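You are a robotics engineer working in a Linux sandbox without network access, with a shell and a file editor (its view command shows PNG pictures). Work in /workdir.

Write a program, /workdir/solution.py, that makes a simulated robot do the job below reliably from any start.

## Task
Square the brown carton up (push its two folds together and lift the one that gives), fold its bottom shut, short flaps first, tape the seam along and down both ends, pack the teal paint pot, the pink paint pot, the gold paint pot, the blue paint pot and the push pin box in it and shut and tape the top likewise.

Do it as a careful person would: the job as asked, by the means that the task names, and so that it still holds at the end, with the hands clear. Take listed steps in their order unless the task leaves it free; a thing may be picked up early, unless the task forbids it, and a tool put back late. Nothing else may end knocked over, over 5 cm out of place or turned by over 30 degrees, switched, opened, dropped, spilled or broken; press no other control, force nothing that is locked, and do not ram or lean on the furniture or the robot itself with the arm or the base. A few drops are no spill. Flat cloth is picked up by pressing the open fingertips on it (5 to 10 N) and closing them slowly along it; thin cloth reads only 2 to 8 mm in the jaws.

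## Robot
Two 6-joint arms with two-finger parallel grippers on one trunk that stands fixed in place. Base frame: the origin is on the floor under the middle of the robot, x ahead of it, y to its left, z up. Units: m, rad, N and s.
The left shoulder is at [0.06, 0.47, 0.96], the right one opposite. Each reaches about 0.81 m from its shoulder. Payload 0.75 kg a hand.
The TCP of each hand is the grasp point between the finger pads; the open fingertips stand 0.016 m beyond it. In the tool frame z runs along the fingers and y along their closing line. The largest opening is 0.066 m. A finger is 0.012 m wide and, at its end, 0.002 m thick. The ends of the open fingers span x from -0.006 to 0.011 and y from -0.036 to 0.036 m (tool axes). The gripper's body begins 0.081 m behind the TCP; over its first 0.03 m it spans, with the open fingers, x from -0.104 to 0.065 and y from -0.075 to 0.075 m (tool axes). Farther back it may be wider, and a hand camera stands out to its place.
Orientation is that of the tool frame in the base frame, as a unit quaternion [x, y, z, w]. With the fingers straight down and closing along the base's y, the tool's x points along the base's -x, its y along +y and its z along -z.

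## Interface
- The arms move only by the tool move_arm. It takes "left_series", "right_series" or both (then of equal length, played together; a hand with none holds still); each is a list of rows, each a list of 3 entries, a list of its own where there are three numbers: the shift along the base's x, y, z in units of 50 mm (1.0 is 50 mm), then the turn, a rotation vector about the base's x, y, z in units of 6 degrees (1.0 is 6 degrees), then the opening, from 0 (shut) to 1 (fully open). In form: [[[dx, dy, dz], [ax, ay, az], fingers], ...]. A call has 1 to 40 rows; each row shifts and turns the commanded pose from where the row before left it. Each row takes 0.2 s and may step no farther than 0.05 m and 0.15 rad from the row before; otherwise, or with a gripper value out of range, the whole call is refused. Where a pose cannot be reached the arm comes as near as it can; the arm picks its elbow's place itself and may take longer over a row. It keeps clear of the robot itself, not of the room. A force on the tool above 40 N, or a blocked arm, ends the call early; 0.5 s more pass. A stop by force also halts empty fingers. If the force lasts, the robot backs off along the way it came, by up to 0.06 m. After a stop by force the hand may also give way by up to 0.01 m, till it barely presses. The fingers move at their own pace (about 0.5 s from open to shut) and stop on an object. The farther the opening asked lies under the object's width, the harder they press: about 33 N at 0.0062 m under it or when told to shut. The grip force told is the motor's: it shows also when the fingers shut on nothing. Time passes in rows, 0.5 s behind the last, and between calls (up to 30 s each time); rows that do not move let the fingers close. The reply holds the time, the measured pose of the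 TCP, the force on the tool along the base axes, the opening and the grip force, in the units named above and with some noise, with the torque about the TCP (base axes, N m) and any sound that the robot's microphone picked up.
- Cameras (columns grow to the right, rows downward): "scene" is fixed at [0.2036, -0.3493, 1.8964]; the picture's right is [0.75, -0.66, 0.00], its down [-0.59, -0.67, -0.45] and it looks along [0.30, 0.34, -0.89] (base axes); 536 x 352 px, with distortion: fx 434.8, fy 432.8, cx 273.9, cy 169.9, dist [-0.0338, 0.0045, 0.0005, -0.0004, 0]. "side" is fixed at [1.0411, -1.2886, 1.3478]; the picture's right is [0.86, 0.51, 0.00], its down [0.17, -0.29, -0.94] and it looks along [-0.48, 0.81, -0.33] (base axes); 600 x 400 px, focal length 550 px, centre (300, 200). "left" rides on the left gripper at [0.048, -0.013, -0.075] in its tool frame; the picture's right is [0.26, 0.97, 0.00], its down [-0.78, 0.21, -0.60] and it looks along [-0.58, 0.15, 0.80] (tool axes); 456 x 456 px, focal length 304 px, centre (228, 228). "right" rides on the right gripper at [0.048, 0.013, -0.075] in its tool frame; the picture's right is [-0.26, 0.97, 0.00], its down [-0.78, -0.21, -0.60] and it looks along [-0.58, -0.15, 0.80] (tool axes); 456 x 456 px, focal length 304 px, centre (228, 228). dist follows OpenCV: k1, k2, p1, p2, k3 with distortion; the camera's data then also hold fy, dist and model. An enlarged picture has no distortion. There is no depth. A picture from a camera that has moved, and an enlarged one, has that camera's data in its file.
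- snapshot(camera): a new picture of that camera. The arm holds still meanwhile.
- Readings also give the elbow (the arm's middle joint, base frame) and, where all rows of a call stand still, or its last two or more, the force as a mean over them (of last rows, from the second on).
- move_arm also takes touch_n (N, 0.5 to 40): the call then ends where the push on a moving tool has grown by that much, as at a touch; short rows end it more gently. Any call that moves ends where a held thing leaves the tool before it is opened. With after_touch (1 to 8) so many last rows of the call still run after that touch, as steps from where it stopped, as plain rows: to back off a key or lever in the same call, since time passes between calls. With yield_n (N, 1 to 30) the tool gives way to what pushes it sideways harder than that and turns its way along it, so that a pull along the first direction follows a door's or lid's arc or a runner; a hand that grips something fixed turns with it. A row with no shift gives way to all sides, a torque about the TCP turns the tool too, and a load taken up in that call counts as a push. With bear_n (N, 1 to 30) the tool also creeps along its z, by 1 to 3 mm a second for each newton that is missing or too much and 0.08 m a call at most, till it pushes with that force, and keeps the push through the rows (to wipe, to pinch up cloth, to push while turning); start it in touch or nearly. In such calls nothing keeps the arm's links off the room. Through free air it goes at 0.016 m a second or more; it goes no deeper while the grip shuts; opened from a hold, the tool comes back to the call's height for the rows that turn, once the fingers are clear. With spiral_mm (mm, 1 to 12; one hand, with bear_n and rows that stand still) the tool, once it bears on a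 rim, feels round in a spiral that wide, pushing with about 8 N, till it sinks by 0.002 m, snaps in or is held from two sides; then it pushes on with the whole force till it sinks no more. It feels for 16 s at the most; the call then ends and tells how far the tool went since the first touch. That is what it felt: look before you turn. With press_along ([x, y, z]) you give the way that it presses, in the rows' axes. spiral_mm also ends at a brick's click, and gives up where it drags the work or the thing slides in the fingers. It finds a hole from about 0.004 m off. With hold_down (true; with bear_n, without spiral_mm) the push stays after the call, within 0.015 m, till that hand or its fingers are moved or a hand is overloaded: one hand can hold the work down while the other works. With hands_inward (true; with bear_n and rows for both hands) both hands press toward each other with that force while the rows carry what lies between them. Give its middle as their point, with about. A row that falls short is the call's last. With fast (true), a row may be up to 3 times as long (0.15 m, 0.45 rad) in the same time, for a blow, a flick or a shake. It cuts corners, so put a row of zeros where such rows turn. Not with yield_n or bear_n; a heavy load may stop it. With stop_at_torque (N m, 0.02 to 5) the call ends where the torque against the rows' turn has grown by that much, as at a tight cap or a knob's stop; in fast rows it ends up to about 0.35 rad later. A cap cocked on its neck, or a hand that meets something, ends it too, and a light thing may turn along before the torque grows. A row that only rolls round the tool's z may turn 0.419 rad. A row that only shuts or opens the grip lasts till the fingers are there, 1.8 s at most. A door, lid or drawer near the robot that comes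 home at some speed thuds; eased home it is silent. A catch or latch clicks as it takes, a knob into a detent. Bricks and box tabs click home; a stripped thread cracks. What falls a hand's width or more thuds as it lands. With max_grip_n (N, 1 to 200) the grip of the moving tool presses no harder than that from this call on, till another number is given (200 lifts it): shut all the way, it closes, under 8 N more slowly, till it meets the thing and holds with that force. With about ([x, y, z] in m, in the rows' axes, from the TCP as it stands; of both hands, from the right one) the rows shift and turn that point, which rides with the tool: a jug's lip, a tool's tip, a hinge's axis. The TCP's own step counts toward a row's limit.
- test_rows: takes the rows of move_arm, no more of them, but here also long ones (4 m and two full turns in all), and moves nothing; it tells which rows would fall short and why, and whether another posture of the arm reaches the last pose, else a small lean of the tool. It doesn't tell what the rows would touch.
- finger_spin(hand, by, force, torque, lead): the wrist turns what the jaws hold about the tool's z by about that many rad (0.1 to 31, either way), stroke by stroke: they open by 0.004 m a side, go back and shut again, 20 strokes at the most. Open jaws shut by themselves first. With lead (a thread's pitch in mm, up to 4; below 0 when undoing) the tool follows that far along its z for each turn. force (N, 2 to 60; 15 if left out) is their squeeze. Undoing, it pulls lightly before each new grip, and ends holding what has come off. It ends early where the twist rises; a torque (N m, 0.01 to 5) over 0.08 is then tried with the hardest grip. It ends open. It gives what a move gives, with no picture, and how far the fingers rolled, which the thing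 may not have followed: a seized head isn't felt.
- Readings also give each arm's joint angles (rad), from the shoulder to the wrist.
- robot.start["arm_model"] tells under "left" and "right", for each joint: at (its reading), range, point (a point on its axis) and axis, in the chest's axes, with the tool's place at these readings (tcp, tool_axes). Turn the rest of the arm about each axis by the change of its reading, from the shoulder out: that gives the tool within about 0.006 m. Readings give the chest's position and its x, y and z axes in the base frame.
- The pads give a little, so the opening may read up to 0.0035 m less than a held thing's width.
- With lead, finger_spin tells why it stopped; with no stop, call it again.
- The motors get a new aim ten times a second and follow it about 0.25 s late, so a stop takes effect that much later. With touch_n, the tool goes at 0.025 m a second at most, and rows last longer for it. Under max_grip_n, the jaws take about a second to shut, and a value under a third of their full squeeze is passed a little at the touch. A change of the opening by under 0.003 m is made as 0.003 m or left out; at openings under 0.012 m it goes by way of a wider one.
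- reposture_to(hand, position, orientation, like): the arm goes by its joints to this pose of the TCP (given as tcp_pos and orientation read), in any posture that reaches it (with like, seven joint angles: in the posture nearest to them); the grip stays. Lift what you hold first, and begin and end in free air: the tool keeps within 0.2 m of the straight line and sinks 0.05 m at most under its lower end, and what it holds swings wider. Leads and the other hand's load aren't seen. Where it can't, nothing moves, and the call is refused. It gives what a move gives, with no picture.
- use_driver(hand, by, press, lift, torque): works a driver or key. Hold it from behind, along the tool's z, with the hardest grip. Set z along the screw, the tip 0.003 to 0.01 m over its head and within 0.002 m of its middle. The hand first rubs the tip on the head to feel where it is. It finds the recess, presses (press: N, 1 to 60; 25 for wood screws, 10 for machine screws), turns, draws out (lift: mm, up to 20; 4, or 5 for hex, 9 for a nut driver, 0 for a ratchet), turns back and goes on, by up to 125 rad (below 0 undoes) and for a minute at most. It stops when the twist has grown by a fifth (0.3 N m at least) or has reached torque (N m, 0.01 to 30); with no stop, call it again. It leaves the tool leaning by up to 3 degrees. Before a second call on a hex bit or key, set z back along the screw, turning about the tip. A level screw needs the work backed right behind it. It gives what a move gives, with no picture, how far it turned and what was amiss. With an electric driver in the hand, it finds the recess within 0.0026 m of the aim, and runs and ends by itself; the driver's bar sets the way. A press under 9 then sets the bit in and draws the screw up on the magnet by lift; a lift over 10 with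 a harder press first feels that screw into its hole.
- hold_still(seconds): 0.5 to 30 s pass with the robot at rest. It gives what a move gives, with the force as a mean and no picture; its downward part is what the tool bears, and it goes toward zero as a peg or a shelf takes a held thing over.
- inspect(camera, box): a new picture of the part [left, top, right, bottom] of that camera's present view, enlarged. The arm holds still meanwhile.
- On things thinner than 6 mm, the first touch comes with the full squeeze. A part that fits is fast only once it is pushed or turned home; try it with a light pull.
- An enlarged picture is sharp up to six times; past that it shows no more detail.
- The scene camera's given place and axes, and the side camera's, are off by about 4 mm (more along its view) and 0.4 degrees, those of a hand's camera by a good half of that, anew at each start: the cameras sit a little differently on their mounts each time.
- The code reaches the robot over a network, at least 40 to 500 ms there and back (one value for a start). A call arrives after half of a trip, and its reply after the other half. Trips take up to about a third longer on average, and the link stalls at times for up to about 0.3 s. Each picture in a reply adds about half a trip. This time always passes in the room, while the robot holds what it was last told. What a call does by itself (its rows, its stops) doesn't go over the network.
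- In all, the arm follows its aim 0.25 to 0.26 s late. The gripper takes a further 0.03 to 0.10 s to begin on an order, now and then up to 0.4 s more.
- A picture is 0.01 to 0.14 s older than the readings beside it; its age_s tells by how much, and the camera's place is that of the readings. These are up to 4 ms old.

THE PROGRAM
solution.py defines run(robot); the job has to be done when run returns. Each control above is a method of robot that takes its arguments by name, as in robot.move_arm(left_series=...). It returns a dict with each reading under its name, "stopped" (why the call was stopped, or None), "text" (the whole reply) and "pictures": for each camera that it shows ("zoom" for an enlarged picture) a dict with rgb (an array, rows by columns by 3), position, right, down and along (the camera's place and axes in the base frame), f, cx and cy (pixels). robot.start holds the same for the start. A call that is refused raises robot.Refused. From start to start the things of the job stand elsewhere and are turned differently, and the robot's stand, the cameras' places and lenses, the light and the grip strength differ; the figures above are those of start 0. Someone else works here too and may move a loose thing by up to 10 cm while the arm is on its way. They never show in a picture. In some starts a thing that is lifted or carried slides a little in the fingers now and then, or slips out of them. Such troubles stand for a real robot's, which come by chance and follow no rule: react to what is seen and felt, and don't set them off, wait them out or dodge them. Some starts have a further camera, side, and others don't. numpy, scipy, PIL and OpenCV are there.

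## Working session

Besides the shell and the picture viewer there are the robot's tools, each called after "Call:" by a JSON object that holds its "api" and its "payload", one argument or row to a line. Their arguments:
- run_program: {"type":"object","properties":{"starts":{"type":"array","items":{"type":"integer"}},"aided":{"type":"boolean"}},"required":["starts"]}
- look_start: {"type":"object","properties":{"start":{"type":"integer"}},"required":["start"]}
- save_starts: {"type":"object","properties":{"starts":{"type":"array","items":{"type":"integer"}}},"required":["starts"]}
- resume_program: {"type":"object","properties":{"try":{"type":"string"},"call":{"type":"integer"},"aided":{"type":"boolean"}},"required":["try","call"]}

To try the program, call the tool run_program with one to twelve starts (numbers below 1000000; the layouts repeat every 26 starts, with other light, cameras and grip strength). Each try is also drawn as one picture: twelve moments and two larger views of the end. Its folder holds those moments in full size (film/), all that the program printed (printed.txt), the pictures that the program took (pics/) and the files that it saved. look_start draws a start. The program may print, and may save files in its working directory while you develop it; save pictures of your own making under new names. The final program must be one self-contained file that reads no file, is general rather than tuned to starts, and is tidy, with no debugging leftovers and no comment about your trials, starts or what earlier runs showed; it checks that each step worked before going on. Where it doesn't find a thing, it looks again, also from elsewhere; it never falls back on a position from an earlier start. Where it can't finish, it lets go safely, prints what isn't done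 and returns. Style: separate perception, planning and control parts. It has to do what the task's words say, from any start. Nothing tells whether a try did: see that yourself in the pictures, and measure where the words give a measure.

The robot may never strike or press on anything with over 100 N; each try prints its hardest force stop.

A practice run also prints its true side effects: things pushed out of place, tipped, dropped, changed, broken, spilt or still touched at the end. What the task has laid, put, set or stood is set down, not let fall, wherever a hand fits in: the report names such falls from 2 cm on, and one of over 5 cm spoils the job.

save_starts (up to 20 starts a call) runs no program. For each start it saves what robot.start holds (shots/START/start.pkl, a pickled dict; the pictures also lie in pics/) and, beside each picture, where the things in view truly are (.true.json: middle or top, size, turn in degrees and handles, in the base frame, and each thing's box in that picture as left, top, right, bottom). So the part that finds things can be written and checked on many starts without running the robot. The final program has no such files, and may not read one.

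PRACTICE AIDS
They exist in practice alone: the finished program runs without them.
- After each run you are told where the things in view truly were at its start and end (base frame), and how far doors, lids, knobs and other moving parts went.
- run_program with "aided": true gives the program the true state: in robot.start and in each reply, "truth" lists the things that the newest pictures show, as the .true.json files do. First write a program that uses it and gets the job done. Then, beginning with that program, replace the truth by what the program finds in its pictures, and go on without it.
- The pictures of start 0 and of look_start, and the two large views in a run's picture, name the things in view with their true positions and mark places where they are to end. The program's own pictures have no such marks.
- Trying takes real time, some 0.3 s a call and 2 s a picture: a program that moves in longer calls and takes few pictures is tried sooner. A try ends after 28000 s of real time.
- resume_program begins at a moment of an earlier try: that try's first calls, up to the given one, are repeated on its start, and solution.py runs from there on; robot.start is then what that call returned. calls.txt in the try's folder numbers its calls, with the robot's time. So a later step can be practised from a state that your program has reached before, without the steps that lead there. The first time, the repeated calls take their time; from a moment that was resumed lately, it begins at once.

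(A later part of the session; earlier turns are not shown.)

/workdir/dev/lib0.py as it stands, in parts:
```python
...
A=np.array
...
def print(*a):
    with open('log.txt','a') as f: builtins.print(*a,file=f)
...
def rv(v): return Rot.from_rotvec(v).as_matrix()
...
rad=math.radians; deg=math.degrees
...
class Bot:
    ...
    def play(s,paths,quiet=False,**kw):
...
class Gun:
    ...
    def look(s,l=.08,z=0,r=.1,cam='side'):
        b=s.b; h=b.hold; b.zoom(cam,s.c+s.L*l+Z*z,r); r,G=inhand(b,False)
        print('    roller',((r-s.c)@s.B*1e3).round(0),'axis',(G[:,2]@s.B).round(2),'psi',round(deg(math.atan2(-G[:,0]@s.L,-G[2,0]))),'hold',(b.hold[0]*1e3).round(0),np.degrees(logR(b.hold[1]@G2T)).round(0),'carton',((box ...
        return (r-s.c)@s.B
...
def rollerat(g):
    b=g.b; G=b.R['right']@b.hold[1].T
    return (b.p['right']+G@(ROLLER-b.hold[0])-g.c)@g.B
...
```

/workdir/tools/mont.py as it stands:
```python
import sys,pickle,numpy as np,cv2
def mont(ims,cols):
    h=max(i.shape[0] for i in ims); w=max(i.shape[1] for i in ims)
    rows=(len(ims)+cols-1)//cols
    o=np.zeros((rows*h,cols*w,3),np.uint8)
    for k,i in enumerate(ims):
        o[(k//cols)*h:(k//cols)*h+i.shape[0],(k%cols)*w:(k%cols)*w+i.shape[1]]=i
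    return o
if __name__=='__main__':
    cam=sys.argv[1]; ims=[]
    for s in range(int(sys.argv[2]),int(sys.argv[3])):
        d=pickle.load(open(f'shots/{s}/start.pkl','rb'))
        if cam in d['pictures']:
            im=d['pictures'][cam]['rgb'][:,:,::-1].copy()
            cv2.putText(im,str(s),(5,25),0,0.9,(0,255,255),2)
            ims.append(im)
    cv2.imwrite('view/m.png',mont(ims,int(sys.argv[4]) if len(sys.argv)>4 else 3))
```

View /workdir/view/m.png

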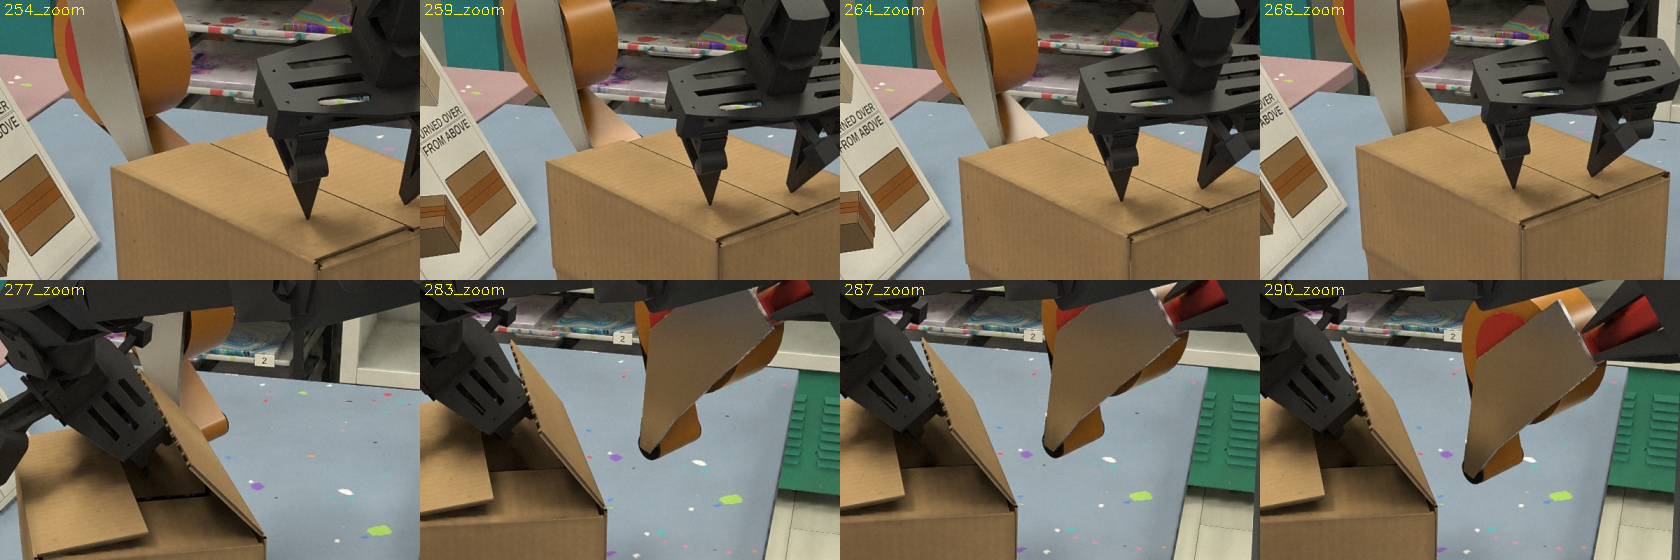

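```bash
cd /workdir && ls . dev tools && cat dev/lib0.py
```

```text
.:
__pycache__
dev
pics
runs
shots
solution.py
start0
tools
view

dev:
e1.py
e10.py
e11.py
e12.py
e13.py
e14.py
e15.py
e16.py
e17.py
e18.py
e19.py
e2.py
e20.py
e21.py
e22.py
e23.py
e24.py
e25.py
e26.py
e27.py
e28.py
e29.py
e3.py
e30.py
e31.py
e4.py
e5.py
e6.py
e7.py
e8.py
e9.py
lib0.py

tools:
b.sh
dry.py
f.sh
layouts.py
mont.py
r.sh
rect.py
search1.py
stiff.py
z.py
import math, pickle
import numpy as np, cv2
from scipy.spatial.transform import Rotation as Rot
np.set_printoptions(precision=4,suppress=True,linewidth=200)
A=np.array
import builtins
def print(*a):
    with open('log.txt','a') as f: builtins.print(*a,file=f)
def unit(v): v=A(v,float); return v/np.linalg.norm(v)
def rv(v): return Rot.from_rotvec(v).as_matrix()
def logR(R): return Rot.from_matrix(R).as_rotvec()
def Rx(a): return rv([a,0,0])
def Ry(a): return rv([0,a,0])
def Rz(a): return rv([0,0,a])
rad=math.radians; deg=math.degrees
def tool(z,y=None,x=None):
    z=unit(z)
    if y is not None:
        y=unit(A(y,float)-z*np.dot(y,z)); x=np.cross(y,z)
    else:
        x=unit(A(x,float)-z*np.dot(x,z)); y=np.cross(z,x)
    return np.c_[x,y,z]
SH={'left':A([.06,.47,.96]),'right':A([.06,-.47,.96])}
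LO=A([-3.054,-1.815,0.035,-3.054,-1.832,-3.054]); HI=A([3.054,1.221,3.106,3.054,2.199,3.054])
def canon(h,q7):
    s=-1 if h=='left' else 1
    return A([s*q7[0],q7[1],q7[3],s*q7[4],q7[5],s*q7[6]])
def uncanon(h,q):
    s=-1 if h=='left' else 1
    return [float(v) for v in (s*q[0],q[1],0,q[2],s*q[3],q[4],s*q[5])]
def fk(h,q,full=False):
    R=Rz(q[0])@Ry(q[1]); e=SH[h]+R@[.06,0,.3]
    R=R@Ry(q[2]); w=e+R@[0,0,.3]
    R=R@Rz(q[3])@Ry(q[4])@Rz(q[5])
    p=w+R@[0,0,.2]
    return (p,R,e,w) if full else (p,R)
def wrap(a): return (a+np.pi)%(2*np.pi)-np.pi
def ik(h,p,R):
    w=A(p)-R[:,2]*.2-SH[h]
    q0=math.atan2(w[1],w[0]); r=math.hypot(w[0],w[1]); d=np.linalg.norm(w)
    l1=math.hypot(.06,.3); o=math.atan2(.06,.3)
    c=(d*d-l1*l1-.09)/(2*l1*.3)
    if abs(c)>1: return []
    b=math.acos(c)
    a=math.atan2(r,w[2])-math.atan2(.3*math.sin(b),l1+.3*math.cos(b))
    q1=a-o; q2=b+o
    M=(Rz(q0)@Ry(q1+q2)).T@R
    out=[]
    for s in (1,-1):
        q4=s*math.acos(np.clip(M[2,2],-1,1))
        q3=math.atan2(s*M[1,2],s*M[0,2]); q5=math.atan2(s*M[2,1],-s*M[2,0])
        q=A([q0,q1,q2,q3,q4,q5])
        if np.all(q>=LO) and np.all(q<=HI): out.append(q)
    return out
class Count:
    def __init__(s,r,b): s._r=r; s._b=b; s.start=r.start
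    def __getattr__(s,n):
        f=getattr(s._r,n)
        def g(**kw):
            s._b.n+=1; r=f(**kw); s._b.take(r); return r
        return g
class Bot:
    def __init__(s,robot,resume=None):
        s.r=Count(robot,s); s.log=[]; s.cmd={}; s.g={}; s.n=0; s.mem={}
        s.take(robot.start)
        if resume:
            import glob
            L=pickle.load(open(glob.glob(f'/workdir/runs/{resume[0]}*/calls.pkl')[0],'rb')); s.n=resume[1]
            s.log=[x for x in L if len(x)<4 or x[3]<=s.n]; x=s.log[-1]; s.take(x[1]); s.take(robot.start); s.cmd=dict(x[0])
            s.g=dict(x[4]) if len(x)>4 else {h:s.w[h]/.066 for h in SH}
            if len(x)>5: s.mem=x[5]; s.hold=s.mem.get('hold')
            st=pickle.load(open('/workdir/shots/%d/start.pkl'%resume[2],'rb'))
            for c in ('scene','side'): CAMS[c]=st['pictures'][c]
            return
        for h in SH:
            s.cmd[h]=(s.p[h].copy(),s.R[h].copy()); s.g[h]=1.0 if s.w[h]>0.06 else 0.0
    def take(s,r):
        s.last=r
        if 'left_tcp_pos' in r:
            s.p={h:A(r[h+'_tcp_pos']) for h in SH}
            s.q={h:canon(h,r[h+'_joint angles']) for h in SH}
            s.R={h:Rot.from_quat(r[h+'_orientation']).as_matrix() for h in SH}
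            s.F={h:A(r[h+'_wrist_force']) for h in SH}
            s.w={h:r[h+'_width'] for h in SH}
        if 'truth' in r:
            s.T={t['name'].replace('brown carton ','').replace('brown ',''):t for t in r['truth']}; s.TT={**getattr(s,'TT',{}),**s.T}
    def path(s,h,wps,v=.025,w=.12):
        """wps: list of (p,R,g)"""
        p,R=s.cmd[h]; g=s.g[h]; out=[]
        for wp in wps:
            P,Q,G=(list(wp)+[None,None])[:3]
            P=p if P is None else A(P,float); Q=R if Q is None else Q; G=g if G is None else G
            d=logR(Q@R.T); n=max(1,int(np.ceil(max(np.linalg.norm(P-p)/v,np.linalg.norm(d)/w))))
            for i in range(1,n+1): out.append((p+(P-p)*i/n,rv(d*i/n)@R,G))
            p,R,g=P,Q,G
        return out
    def play(s,paths,quiet=False,**kw):
        n=max(len(x) for x in paths.values())
        paths={h:x+[x[-1]]*(n-len(x)) for h,x in paths.items()}
        for h,x in paths.items():
            for i,(P,Q,G) in enumerate(x):
                if not ik(h,P,Q): raise RuntimeError(f'unreachable {h} row {i}/{len(x)} {P} z={Q[:,2]}')
        for a in range(0,n,40):
            args={}
            for h,x in paths.items():
                p,R=s.cmd[h]; rows=[]
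                for P,Q,G in x[a:a+40]:
                    rows.append([((P-p)/.05).tolist(),(logR(Q@R.T)/rad(6)).tolist(),float(G)]); p,R=P,Q
                args[h+'_series']=rows; s.cmd[h]=(p,R); s.g[h]=G
            r=s.r.move_arm(**args,**kw)
            if not quiet:
                for h in paths: s.show(h)
            short=[v for k,v in r.items() if 'out of reach' in k]
            if short and not r['stopped']: r['stopped']='SHORT '+str(short)
            if r['stopped']:
                print('   STOPPED',r['stopped'][:150])
                for h in paths: s.cmd[h]=(s.p[h].copy(),s.R[h].copy())
            s.log.append((dict(s.cmd),{k:v for k,v in r.items() if k not in('pictures','text')},kw,s.n,dict(s.g),dict(s.mem))); pickle.dump(s.log,open('calls.pkl','wb'))
            if r['stopped'] and 'touch_n' not in kw: raise RuntimeError('stopped')
            if r['stopped']: return r
            ex=[l for l in r['text'].split('\n') if not l.startswith(('left','right','clock','chest','stops so'))]
            if ex: print('   TXT',ex); s.heard=ex
        return r
    def qpath(s,h,p,R,g=None,dq=.1,branch=None):
        q0=min(ik(h,*s.cmd[h]) or [s.q[h]],key=lambda q:np.abs(q-s.q[h]).sum())
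        sol=ik(h,p,R)
        if branch: sol=[q for q in sol if q[4]*branch>0]
        q1=min(sol,key=lambda q:np.abs(q-q0).sum())
        print('   q',q0.round(2),'->',q1.round(2))
        g=s.g[h] if g is None else g
        n=int(np.ceil(max(np.abs(q1-q0).max()/dq,1)))
        while True:
            ps=[fk(h,q0+(q1-q0)*i/n) for i in range(n+1)]
            if all(np.linalg.norm(a[0]-c[0])<.03 and np.linalg.norm(logR(a[1]@c[1].T))<.13 for a,c in zip(ps,ps[1:])): break
            n+=1
        return [(a[0],a[1],g) for a in ps[1:]]
    def goq(s,h,p,R,g=None,dq=.1,branch=None,**kw): return s.play({h:s.qpath(h,p,R,g,dq,branch)},**kw)
    def repost(s,h,p,R,branch):
        q=[q for q in ik(h,p,R) if q[4]*branch>0][0]; print('   repost',q.round(2))
        s.r.reposture_to(hand=h,position=[float(v) for v in p],orientation=Rot.from_matrix(R).as_quat().tolist(),like=uncanon(h,q))
        s.cmd[h]=(A(p),R); s.show(h); print('   got',s.q[h].round(2))
        s.log.append((dict(s.cmd),{k:v for k,v in s.last.items() if k not in('pictures','text')},{},s.n,dict(s.g),dict(s.mem))); pickle.dump(s.log,open('calls.pkl','wb'))
    def show(s,h):
        f=lambda v:' '.join(f'{x:.0f}' for x in v)
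        print(f'#{s.n} {h[0]} p',f(s.p[h]*1e3),'e',f((s.p[h]-s.cmd[h][0])*1e3),'|',f(np.degrees(logR(s.R[h]@s.cmd[h][1].T))),'F',f(s.F[h]),'w',round(s.w[h]*1e3,1))
    def go(s,h,*wps,v=.025,w=.12,**kw):
        return s.play({h:s.path(h,wps,v,w)},**kw)
    def go2(s,L,Rr,v=.025,w=.12,**kw):
        return s.play({'left':s.path('left',L,v,w),'right':s.path('right',Rr,v,w)},**kw)
    def snap(s,cam):
        r=s.r.snapshot(camera=cam);  return r['pictures'][cam]
    def zoom(s,cam,c,rad_m):
        P=s.r.start['pictures'][cam] if cam not in CAMS else CAMS[cam]
        d=A(c)-P['position']; z=d@P['along']; u=P['cx']+P['f']*(d@P['right'])/z; v=P['cy']+P['f']*(d@P['down'])/z
        k=P['f']*rad_m/z; H,W=P['rgb'].shape[:2]
        r=s.r.inspect(camera=cam,box=[int(max(0,u-k)),int(max(0,v-k)),int(min(W,u+k)),int(min(H,v+k))])
        return r['pictures']['zoom']
    def truth(s,*names):
        for n,t in s.T.items():
            if not names or any(k in n for k in names): print('     ',n,{k:v for k,v in t.items() if k in('centre','top','yaw','tilt','now','axis','pivot','handles','size') or k not in ('name','moves','shut_open','foot_top_z')})
    def angles(s):
        print('   ANG',' '.join(n[0]+n.split()[1][0].upper()+f"={t['now']:.1f}" for n,t in sorted(s.T.items()) if 'now' in t), s.T.get('inside',{}).get('top'),s.T.get('inside',{}).get('yaw'))
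CAMS={}

def cframe(b):
    """carton frame from truth"""
    T=b.T; t=T['inside']; a=rad(t['yaw']); X=A([np.cos(a),np.sin(a),0]); Y=A([-np.sin(a),np.cos(a),0]); Z=A([0,0,1.])
    o=A(t['top'])+Y*.0421; o[2]=.74
    return o,X,Y,Z
def tip(p,R): return p-R[:,2]*.016

def gunframe(t):
    a=rad(t['yaw']); return A(t['centre']),Rz(a)
BETA=35; GRIP=A([-.042,-.0176,-.014]); ROLLER=A([.1415,-.0505,0])
G2T=np.diag([1.,-1,-1])   # tool axes in the gun frame
def gunpose(roller,m,phi):
    """TCP pose for the roller's middle at roller, moving along m, tilt phi (negative: handle leads)"""
    m=unit(m); dn=A([0,0,-1.]); gx=dn*np.cos(rad(phi))+m*np.sin(rad(phi)); gy=-m*np.cos(rad(phi))+dn*np.sin(rad(phi))
    G=np.c_[gx,gy,np.cross(gx,gy)]
    return A(roller)+G@(GRIP-ROLLER),G@G2T
def pickgun(b):
    c,G=gunframe(b.TT['red tape gun']); p=c+G@GRIP; R=G@G2T
    b.go('right',(p+[0,0,.12],R,1))
    b.go('right',(p+[0,0,.04],R,1))
    e=b.p['right']-b.cmd['right'][0]; e[2]=0
    b.go('right',(p-e+[0,0,.004],R,1),v=.012); b.go('right',(p-e-[0,0,.03],R,1),v=.004,touch_n=6)
    b.go('right',(None,None,0))
    b.go('right',(p+[0,0,.2],R,0),v=.02)
    return p,R
from scipy.optimize import least_squares
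def guntrue(b,G0=None):
    t=b.TT['red tape gun']; c=A(t['centre']); hd=A(t['handles'][0])-c
    if 'red tape gun' not in b.T: print('   (stale gun)')
    if G0 is None: G0=b.R["right"]@G2T@Ry(rad(BETA))
    def res(v):
        G=rv(v)@G0
        return np.r_[(G@[-.0931,-.0176,0]-hd)/.0006,(deg(math.acos(np.clip(G[2,2],-1,1)))-t['tilt'])/.4,wrap(math.atan2(G[1,0],G[0,0])-rad(t['yaw']))*math.hypot(G[0,0],G[1,0])/.006,v*.5]
    G=rv(least_squares(res,np.zeros(3)).x)@G0
    return c,G
def inhand(b,say=True):
    c,G=guntrue(b); p,R=b.p['right'],b.R['right']
    b.hold=(G.T@(p-c),G.T@R)
    if say: print('   inhand',(b.hold[0]*1e3).round(1),np.degrees(logR(b.hold[1]@G2T)).round(1),'roller',((c+G@ROLLER)*1e3).round(1),'axis',G[:,2].round(3),'gx',G[:,0].round(2))
    return c+G@ROLLER,G
def gunG(m,phi):
    m=unit(m); dn=A([0,0,-1.]); gx=dn*np.cos(rad(phi))+m*np.sin(rad(phi)); gy=-m*np.cos(rad(phi))+dn*np.sin(rad(phi))
    return np.c_[gx,gy,np.cross(gx,gy)]
def gp(b,roller,m,phi):
    G=gunG(m,phi)
    return A(roller)+G@(b.hold[0]-ROLLER),G@b.hold[1]

FLIP=np.diag([-1.,-1,1])
def track(h,poses,branch=1):
    qs=[]
    for p,R in poses:
        s=[q for q in ik(h,p,R) if q[4]*branch>0]
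        if not s: return None
        if qs and np.abs(s[0]-qs[-1]).max()>2: return None
        qs.append(s[0])
    return A(qs)
def report(h,poses):
    for f in (0,1):
        for br in (1,-1):
            q=track(h,[(p,R@FLIP if f else R) for p,R in poses],br)
            print('   flip',f,'branch',br,None if q is None else (q.min(0).round(2),q.max(0).round(2)))
def bestflip(h,poses,branch=1):
    c=[]
    for F in (np.eye(3),FLIP):
        q=track(h,[(p,R@F) for p,R in poses],branch)
        c.append((np.inf if q is None else np.abs(q[:,5]).max(),F))
    return min(c,key=lambda x:x[0])[1]
Z=A([0,0,1.]); ex=A([1,0,0.]); ey=A([0,1,0.])
def box(b,top=.914):
    t=b.T['inside']; a=t['yaw']; a=(a+90)%180-90
    L=Rz(rad(a))[:,0]; c=A(t['top']); c[2]=top
    return c,L,np.cross(Z,L)
class Gun:
    def __init__(s,b):
        s.b=b; b.snap('scene'); inhand(b); s.c,s.L,s.W=box(b); s.B=np.c_[s.L,s.W,Z]; s.e=np.zeros(3)
    def pose(s,l,z,psi,w=0):
        p,R=gp(s.b,s.c+s.L*l+Z*z+s.W*w,-s.L,psi); return p+s.e,R
    def to(s,*pts,v=.006,w=.08,**kw):
        s.b.go('right',*[s.pose(*p) for p in pts],v=v,w=w,**kw)
    def look(s,l=.08,z=0,r=.1,cam='side'):
        b=s.b; h=b.hold; b.zoom(cam,s.c+s.L*l+Z*z,r); r,G=inhand(b,False)
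        print('    roller',((r-s.c)@s.B*1e3).round(0),'axis',(G[:,2]@s.B).round(2),'psi',round(deg(math.atan2(-G[:,0]@s.L,-G[2,0]))),'hold',(b.hold[0]*1e3).round(0),np.degrees(logR(b.hold[1]@G2T)).round(0),'carton',((box(b)[0]-s.c)@s.B*1e3).round(0)[:2],b.T['inside']['yaw']); b.hold=h
        return (r-s.c)@s.B
def inplane(h,p,beta,y):
    u=A(p)-SH[h]; u[2]=0; return tool(-Z*np.cos(rad(beta))+unit(u)*np.sin(rad(beta)),y=y)
def pickgun2(b,beta=30,gx=-.046):
    c,G=gunframe(b.TT['red tape gun']); p=c+G@A([gx,-.0176,-.012]); R=inplane('right',p,beta,G[:,1])
    b.goq('right',p+[0,0,.19],R,.8,branch=1); print(b.q['right'])
    b.go('right',(p+[0,0,.04],R)); print(b.q['right'])
    e=b.p['right']-b.cmd['right'][0]; e[2]=0; p=p-e; R=inplane('right',p,beta,G[:,1])
    b.go('right',(p+[0,0,.004],R),v=.012); b.go('right',(p-[0,0,.035],R),v=.004,touch_n=6); print(b.q['right'])
    b.go('right',(None,None,0))
    b.go('right',(p+[0,0,.02],R,0),(p+[0,0,.22],R,0),v=.02); print(b.q['right'])
    return p,R
def pickgun3(b,beta=35,gx=-.046):
    c,G=gunframe(b.TT['red tape gun']); p=c+G@A([gx,-.0176,-.014]); R=G@G2T
    for k in (0,1,-1,2,-2,3,-3,4,-4):
        Q=rv(G[:,0]*rad(k))@R
        qs=[ik('right',p+Z*h,Q) for h in (0,.06,.12,.2)]
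        if all(qs) and all(abs(q[0][5])<3.02 and q[0][5]*qs[0][0][5]>0 for q in qs): R=Q; print('lean',k,qs[0][0]); break
    b.goq('right',p+[0,0,.12],R,.8,branch=1)
    b.go('right',(p+[0,0,.04],R))
    e=b.p['right']-b.cmd['right'][0]; e[2]=0; p=p-e
    b.go('right',(p-[0,0,.018],R),v=.008)
    b.go('right',(None,None,0),max_grip_n=10); p=b.p['right']
    nose=p+G@A([.19,0,-.016])
    b.go('right',*[(nose+rv(G[:,1]*rad(a))@(p-nose)+Z*.012,R) for a in np.linspace(0,beta,8)],v=.012)
    b.snap('side'); inhand(b)
    b.go('right',(None,None,0),(None,None,0),(None,None,0),max_grip_n=200)
    b.go('right',(b.cmd['right'][0]+Z*.1,),v=.012)
    b.snap('side'); inhand(b)
def seam(s,h=.109,r=.012):
    """point and normal (L,Z) of the roller's centre; s from the far edge's start (negative: far wall)"""
    q=np.pi/2*r
    if s<0: return A([h+r,s]),A([1.,0])
    if s<q: n=A([np.cos(s/r),np.sin(s/r)]); return A([h,0])+r*n,n
    s-=q
    if s<2*h: return A([h-s,r]),A([0,1.])
    s-=2*h
    if s<q: n=A([-np.sin(s/r),np.cos(s/r)]); return A([-h,0])+r*n,n
    return A([-h-r,q-s]),A([-1.,0])
def rollerat(g):
    b=g.b; G=b.R['right']@b.hold[1].T
    return (b.p['right']+G@(ROLLER-b.hold[0])-g.c)@g.B
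def stroke(g,ss,psi,press=.022,look=()):
    b=g.b
    for s in ss:
        P,n=seam(s); t=A([-n[1],n[0]]); g.bt=getattr(g,'bt',0)
        Q=P-n*press+t*g.bt
        g.to((Q[0],Q[1],psi(s)),v=.012,quiet=True); r=rollerat(g)
        d=P-r[[0,2]]; g.bt=np.clip(g.bt+.6*d@t,-.03,.035); g.e=g.e-g.W*r[1]*.7
        print(f'  #{b.n} s {s*1e3:.0f} r',(r*1e3).round(0),'bt',round(g.bt*1e3),'F',(b.F['right']@g.B).round(0),'w',round(b.w['right']*1e3,1),'q',np.degrees(b.q['right'][3:5]).round(0))
        if any(abs(s-x)<1e-4 for x in look): g.look(P[0]*.8,r=.12)
```

```bash
cd /workdir && cat dev/e31.py && cat tools/b.sh tools/f.sh tools/z.py tools/dry.py
```

```text
def run(robot):
    b=Bot(robot,('057',178,20))
    b.TT['red tape gun']={'centre': [0.442, -0.421, 0.769],'yaw':10}
    pickgun3(b,42); g=Gun(b)
    b.goq('right',*g.pose(.17,.04,5,-.06),0,branch=1); g.to((.15,-.03,8),v=.012)
    g=Gun(b); b.angles(); g.e=A([0,0,.018])
    for i in range(2):
        g.to((.135,-.05,8)); r=rollerat(g); g.e=g.e-g.W*r[1]-Z*(r[2]+.05)
    g.look(.1)
    psi=lambda s: np.interp(s,[0,.06,.12,.2,.24],[8,0,-5,-35,-52])
    stroke(g,[-.05,-.05,-.035,-.02,-.005,.005,.012,.02,.035,.05,.065],psi,look=(-.02,.02,.065))
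    R=tool(-Z*.72-g.W*.6+g.L*.3,x=-g.W); p=b.cmd['left'][0]
    b.go('left',(p+Z*.07,),(p+Z*.07+g.W*.1,)); s=g.c+g.W*.06+g.L*.0
    b.goq('left',tip(s+Z*.04,R),R,0,branch=1); b.go('left',(tip(s-Z*.025,R),),v=.01); b.angles()
    stroke(g,[.08,.1,.12,.14,.16,.18,.2,.22,.235,.245,.255,.27,.285,.30],psi,look=(.14,.235,.27,.30))
#!/bin/bash
cd /workdir; cat dev/lib0.py "$@" > solution.py; python3 -m py_compile solution.py
#!/bin/bash
cd /workdir; tools/r.sh | sed 's/[bf]T=[-0-9.]* //g; s/[lr]T=[-0-9.]* //g; s/[br]W=[-0-9.]* //g'
import sys; sys.path.insert(0,'tools')
from mont import mont
import cv2,glob
# usage: z.py run pattern cols [scale] [from] [to]
run=sorted(glob.glob(f'runs/{sys.argv[1]}*'))[-1]
f=sorted(glob.glob(run+'/'+sys.argv[2]))
sc=float(sys.argv[4]) if len(sys.argv)>4 else 1
if len(sys.argv)>6: f=f[int(sys.argv[5]):int(sys.argv[6])]
elif len(sys.argv)>5: f=f[int(sys.argv[5]):]
print([x.split('/')[-1] for x in f])
ims=[]
for x in f:
    im=cv2.resize(cv2.imread(x),None,fx=sc,fy=sc,interpolation=cv2.INTER_AREA)
    cv2.putText(im,x.split('/')[-1][:-4],(3,14),0,0.5,(0,255,255),1)
    ims.append(im)
import numpy as np
if not ims: ims=[np.zeros((20,20,3),"uint8")]
cv2.imwrite('view/m.png',mont(ims,int(sys.argv[3])))
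"""dry run of an experiment: a fake robot that follows its commands exactly"""
import sys,os,pickle,glob,re,runpy,numpy as np
from scipy.spatial.transform import Rotation as Rot
os.makedirs('/tmp/dry',exist_ok=True); src=open('/workdir/solution.py').read(); os.chdir('/tmp/dry')
if os.path.exists('log.txt'): os.remove('log.txt')
G=runpy.run_path('/workdir/solution.py')
m=re.findall(r"Bot\(robot,\('(\d+)',(\d+),(\d+)\)",src)
st=pickle.load(open('/workdir/shots/%s/start.pkl'%(m[-1][2] if m else 20),'rb'))
import json
truth={t['name']:t for t in json.load(open('/workdir/shots/%s/pics/000_scene.true.json'%(m[-1][2] if m else 20)))['things']}
state=dict(st)
if m:
    for x in pickle.load(open(glob.glob(f'/workdir/runs/{m[-1][0]}*/calls.pkl')[0],'rb')):
        if len(x)<4 or x[3]<=int(m[-1][1]):
            state.update(x[1]); cmd=x[0]; truth.update({t['name']:t for t in x[1].get('truth',[])})
    for h in cmd: state[h+'_tcp_pos']=cmd[h][0]; state[h+'_orientation']=Rot.from_matrix(cmd[h][1]).as_quat()
state.update(truth=list(truth.values()),stopped=None,text='')
for k in [k for k in state if 'out of reach' in k]: del state[k]
state['pictures']={**st['pictures'],'zoom':st['pictures']['scene']}
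class Fake:
    start=dict(state)
    def move_arm(s,**kw):
        for h in ('left','right'):
            for i,(d,a,g) in enumerate(kw.get(h+'_series',[])):
                assert np.linalg.norm(d)<=1.0001 and np.linalg.norm(a)*np.pi/30<=.1501,'row too long'
                state[h+'_tcp_pos']=np.array(state[h+'_tcp_pos'])+np.array(d)*.05
                R=Rot.from_rotvec(np.array(a)*np.pi/30)*Rot.from_quat(state[h+'_orientation']); state[h+'_orientation']=R.as_quat()
                q0=G['canon'](h,state[h+'_joint angles'])
                q=min(G['ik'](h,state[h+'_tcp_pos'],R.as_matrix()),key=lambda q:np.abs(q-q0).sum())
                if np.abs(q-q0).max()>.7 and i: print('JUMP',h,i,q0.round(2),q.round(2))
                state[h+'_joint angles']=G['uncanon'](h,q); state[h+'_width']=g*.066
        return dict(state)
    def __getattr__(s,n): return lambda **kw: dict(state)
g=G['run'].__globals__
def inhand(b,say=True):
    T=g['G2T']; b.hold=(np.array([-.05,-.0176,-.008]),g['Ry'](-np.radians(g['BETA']))@T); Gm=b.R['right']@b.hold[1].T
    return b.p['right']+Gm@(g['ROLLER']-b.hold[0]),Gm
g['inhand']=inhand
if len(sys.argv)>1: g['box']=lambda b,top=.914,v=[float(x) for x in sys.argv[1:]]:(np.array([v[0],v[1],top]),g['Rz'](np.radians(v[2]))[:,0],g['Rz'](np.radians(v[2]))[:,1])
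G['run'](Fake()); print('dry ok')
```

View /workdir/start0/pics/000_side.png

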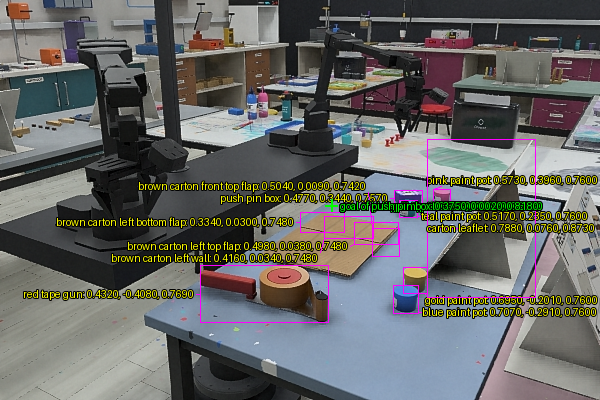

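```bash
cd /workdir && ls runs | tail -5 && cat tools/r.sh && W=220 P=70 tools/f.sh; python3 tools/z.py 058 'pics/*zoom.png' 4 0.6
```

```text
054_start20
055_start20
056_start20
057_start20
058_start20
#!/bin/bash
cd /workdir; d=$(ls -d runs/* | tail -1); echo $d; grep -v "TXT \['stops so" $d/log.txt | sed 's/the force on the tool changed by as much as was asked.*/TOUCH/' | cut -c1-${W:-170}; cat $d/printed.txt | tail -${P:-4}
runs/058_start20
lean 2 [0.0492 0.4305 2.142  0.0638 0.5744 2.9627]
   q [ 0.35 -0.12  1.98  0.37  0.9   1.8 ] -> [0.05 0.13 2.07 0.04 0.95 2.99]
#179 r p 401 -445 889 e 1 1 14 | 1 2 0 F 1 -0 2 w 52.6
#180 r p 400 -446 809 e -0 0 14 | 1 2 0 F 2 2 2 w 52.6
#181 r p 400 -447 756 e -0 -0 19 | 1 2 -0 F -4 -1 18 w 52.4
#182 r p 403 -461 756 e 3 -15 19 | 0 1 -1 F -0 -7 16 w 21.1
#183 r p 454 -454 895 e -9 -3 4 | 1 3 -0 F -8 -2 -4 w 19.9
   inhand [-56.6 -12.4 -19.6] [ 19.  -39.6  -7.7] roller [ 620.5 -445.5  780.6] axis [0.581 0.404 0.706] gx [ 0.71  0.18 -0.68]
#185 r p 454 -454 895 e -8 -3 4 | 1 3 -0 F -8 -1 -4 w 19.6
#186 r p 458 -454 984 e -4 -3 -7 | 1 5 -0 F 1 -1 -8 w 19.6
   inhand [-56.  -16.  -18.5] [  7.3 -42.5  -2.2] roller [ 611.  -453.5  853.2] axis [0.702 0.205 0.682] gx [ 0.67  0.15 -0.73]
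   inhand [-56.  -12.7 -19.4] [ 16.9 -39.9  -6. ] roller [ 620.7 -449.6  864.4] axis [0.619 0.366 0.695] gx [ 0.69  0.16 -0.7 ]
   q [0.03 0.17 1.59 0.04 1.39 2.99] -> [ 0.38  0.42  0.91  0.33  1.02 -0.32]
#189 r p 605 -194 1138 e 1 -3 -10 | -1 2 -1 F -13 -6 -10 w 19.6
#190 r p 626 -141 1063 e -1 -5 -11 | -1 1 -1 F -13 -7 -8 w 19.6
   inhand [-57.3 -11.9 -17.6] [  2.6 -42.1  -6. ] roller [ 575.3 -122.3  867.2] axis [-0.737 -0.675  0.038] gx [-0.06  0.01 -1.  ]
   ANG bB=90.3 fB=90.3 lB=90.0 lW=87.5 rB=90.0 [0.438, -0.034, 0.906] -33.0
#192 r p 614 -127 1063 e -2 2 -10 | -1 1 -1 F -15 -7 -9 w 19.4
#193 r p 618 -125 1058 e -1 -0 -6 | -1 1 -1 F -6 -3 -4 w 19.4
    roller [131.  -5. -49.] axis [ 0.01 -1.    0.05] psi 9 hold [-61. -13. -16.] [  4. -41.  -6.] carton [0. 0.] -33.0
  #195 s -50 r [122.  -6. -66.] bt 9 F [14. 15. -1.] w 19.6 q [30. 57.]
  #196 s -50 r [122.  -4. -52.] bt 11 F [ -2. -10.  -9.] w 19.6 q [30. 59.]
  #197 s -35 r [121.   0. -29.] bt 7 F [ -5. -16. -10.] w 19.6 q [28. 63.]
  #198 s -20 r [121.   2. -16.] bt 5 F [ -6. -16. -12.] w 19.6 q [27. 66.]
    roller [124.  -4. -19.] axis [ 0.02 -1.    0.05] psi 7 hold [-60. -13. -16.] [  5. -41.  -7.] carton [0. 0.] -33.0
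  #200 s -5 r [121.   1.  -6.] bt 5 F [ -3. -11. -10.] w 19.6 q [27. 69.]
  #201 s 5 r [121.   1.  -7.] bt 12 F [ 5.  3. -2.] w 19.6 q [26. 69.]
  #202 s 12 r [120.   0. -20.] bt 24 F [15. 18.  1.] w 19.6 q [25. 65.]
   TXT ['heard: rip']
  #203 s 20 r [116.  -1. -26.] bt 29 F [14. 16.  1.] w 19.8 q [24. 60.]
    roller [123.  -9. -29.] axis [ 0.05 -1.    0.06] psi 3 hold [-60. -12. -17.] [  7. -41. -10.] carton [0. 0.] -33.0
  #205 s 35 r [114.  -4. -27.] bt 35 F [16. 16. -0.] w 19.9 q [20. 56.]
  #206 s 50 r [107.  -6. -28.] bt 35 F [17. 14. -1.] w 20.9 q [15. 54.]
  #207 s 65 r [ 97.  -1. -28.] bt 35 F [17. 15. -1.] w 22.8 q [12. 52.]
    roller [123. -10. -28.] axis [ 0.   -1.    0.09] psi -12 hold [-58. -12. -17.] [  4. -40. -14.] carton [0. 0.] -33.0
#209 l p 450 102 960 e 6 -6 -5 | 1 0 1 F 8 -8 0 w 65.9
   q [-0.73  0.33  1.5  -0.09  0.88  0.21] -> [-0.62  0.66  1.08 -0.73  1.1  -1.24]
#210 l p 474 24 962 e 3 -3 -4 | 3 1 -1 F -11 9 -2 w 0.0
#211 l p 477 20 916 e 5 -7 15 | 1 0 -0 F 2 -0 9 w 0.0
   ANG bB=85.7 fB=47.5 lB=89.2 rB=97.7 [0.438, 0.092, 0.906] -45.0
  #212 s 80 r [ 28.   9. -26.] bt 23 F [ 7. 16.  2.] w 19.6 q [10. 51.]
  #213 s 100 r [ 27.   4. -25.] bt 22 F [ 7. 14. -0.] w 19.6 q [ 7. 49.]
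  #214 s 120 r [ 24.  -3. -25.] bt 32 F [ 9. 13. -0.] w 19.6 q [ 2. 48.]
  #215 s 140 r [  6.  -2. -24.] bt 35 F [ 8.  7. -2.] w 19.8 q [-15.  47.]
    roller [ 14.  -6. -19.] axis [ 0.02 -1.    0.09] psi -18 hold [-53. -11. -17.] [  7. -42. -10.] carton [-61. 131.] -61.0
   TXT ['heard: snap']
  #217 s 160 r [-15.  -1. -11.] bt 35 F [  8. -10.  -5.] w 20.7 q [-30.  50.]
  #218 s 180 r [-85.   8. -12.] bt 15 F [ 3. -9. -6.] w 18.8 q [-40.  53.]
  #219 s 200 r [-89.   8.  -5.] bt 5 F [ 1.  2. -1.] w 18.8 q [-49.  56.]
  #220 s 220 r [-97.  -4. -12.] bt 2 F [ 5. -8. -6.] w 18.6 q [-58.  61.]
  #221 s 235 r [-109.   -1.  -15.] bt 1 F [  7. -11.  -5.] w 18.6 q [-64.  66.]
    roller [-120.  -11.   -6.] axis [-0.01 -1.    0.07] psi -49 hold [-45. -15. -20.] [  5. -40.  -5.] carton [-57. 135.] -65.0
  #223 s 245 r [-102.    1.  -13.] bt -1 F [  7. -12.  -6.] w 18.6 q [-65.  66.]
  #224 s 255 r [-100.    1.  -10.] bt -6 F [-1.  2. -6.] w 18.6 q [-65.  67.]
  #225 s 270 r [-101.    1.  -14.] bt -6 F [-6.  9. -2.] w 18.6 q [-66.  66.]
    roller [-114.   -9.   -9.] axis [-0.01 -1.    0.07] psi -51 hold [-47. -13. -20.] [  5. -40.  -5.] carton [-57. 135.] -65.0
  #227 s 285 r [-101.    1.  -27.] bt -5 F [-4.  7. -2.] w 18.6 q [-67.  65.]
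  #228 s 300 r [-101.    0.  -38.] bt -1 F [-2.  3. -1.] w 18.6 q [-68.  64.]
    roller [-117.   -9.  -35.] axis [-0.01 -1.    0.05] psi -49 hold [-46. -13. -20.] [  5. -40.  -4.] carton [-57. 135.] -65.0
['254_zoom.png', '259_zoom.png', '264_zoom.png', '268_zoom.png', '277_zoom.png', '283_zoom.png', '287_zoom.png', '290_zoom.png']
```

View /workdir/view/m.png

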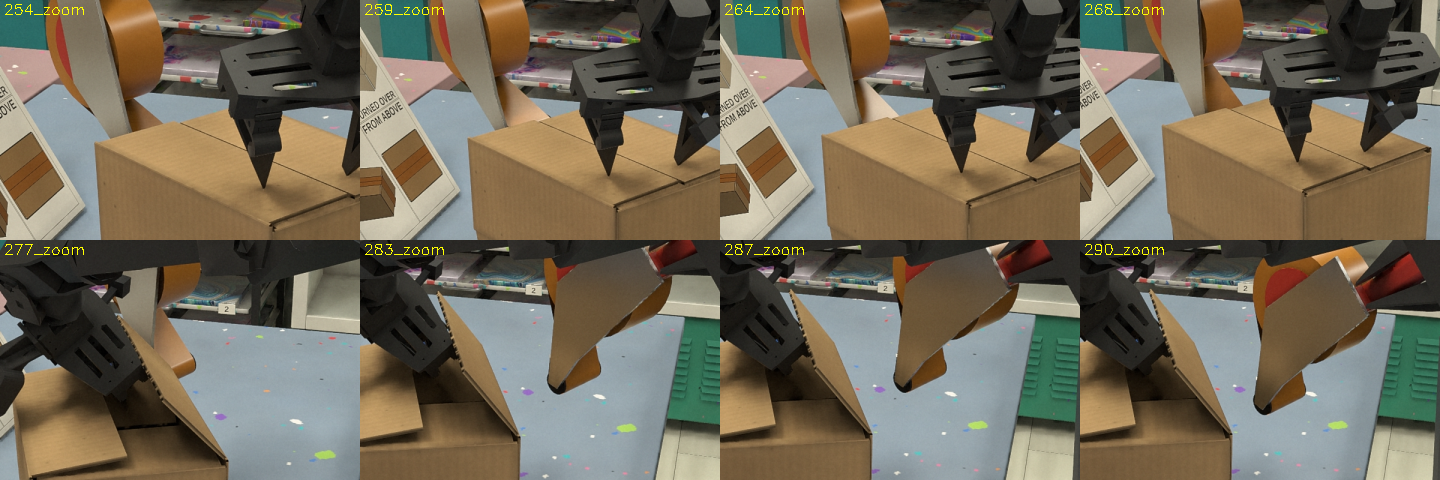

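```bash
cd /workdir && cat > dev/e32.py <<'EOF'
def rep(g,tag):
    b=g.b; r=rollerat(g)
    print(f'  #{b.n} {tag} r',(r*1e3).round(0),'F',(b.F['right']@g.B).round(0),'w',round(b.w['right']*1e3,1),'q',np.degrees(b.q['right'][3:5]).round(0)); return r
def rel(g,d,dpsi=0,n=None,v=.008,still=0,**kw):
    """shift the roller by d (L,W,Z), turn the gun by dpsi about the roller"""
    b=g.b; p,R=b.cmd['right']; G=R@b.hold[1].T; r=p+G@(ROLLER-b.hold[0]); d=g.B@A(d,float)
    n=n or max(1,int(np.ceil(max(np.linalg.norm(d)/v,abs(dpsi)/3))))
    rows=[(p,R,0)]*still
    for i in range(1,n+1):
        Q=rv(g.W*rad(dpsi)*i/n); rows.append((r+d*i/n+Q@(p-r),Q@R,0))
    out=b.play({'right':rows},quiet=True,**kw); return out
def run(robot):
    b=Bot(robot,('058',193,20))
    g=Gun(b); rep(g,'start')
    o=rel(g,[0,0,0],n=8,bear_n=8,press_along=(-g.L).tolist()); print(o['text']); rep(g,'wall')
    g.look(.1)
    o=rel(g,[0,0,.03],bear_n=8,press_along=(-g.L).tolist()); print(o['text']); rep(g,'up')
    o=rel(g,[0,0,.02],bear_n=8,press_along=(-g.L).tolist()); rep(g,'up')
    g.look(.1)
    for i in range(4):
        r=rep(g,'edge')
        if r[2]>.004: break
        o=rel(g,[0,0,.008],bear_n=8,press_along=(-g.L).tolist())
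    g.look(.1)
EOF
tools/b.sh dev/e32.py
```

```text
(no output)
```

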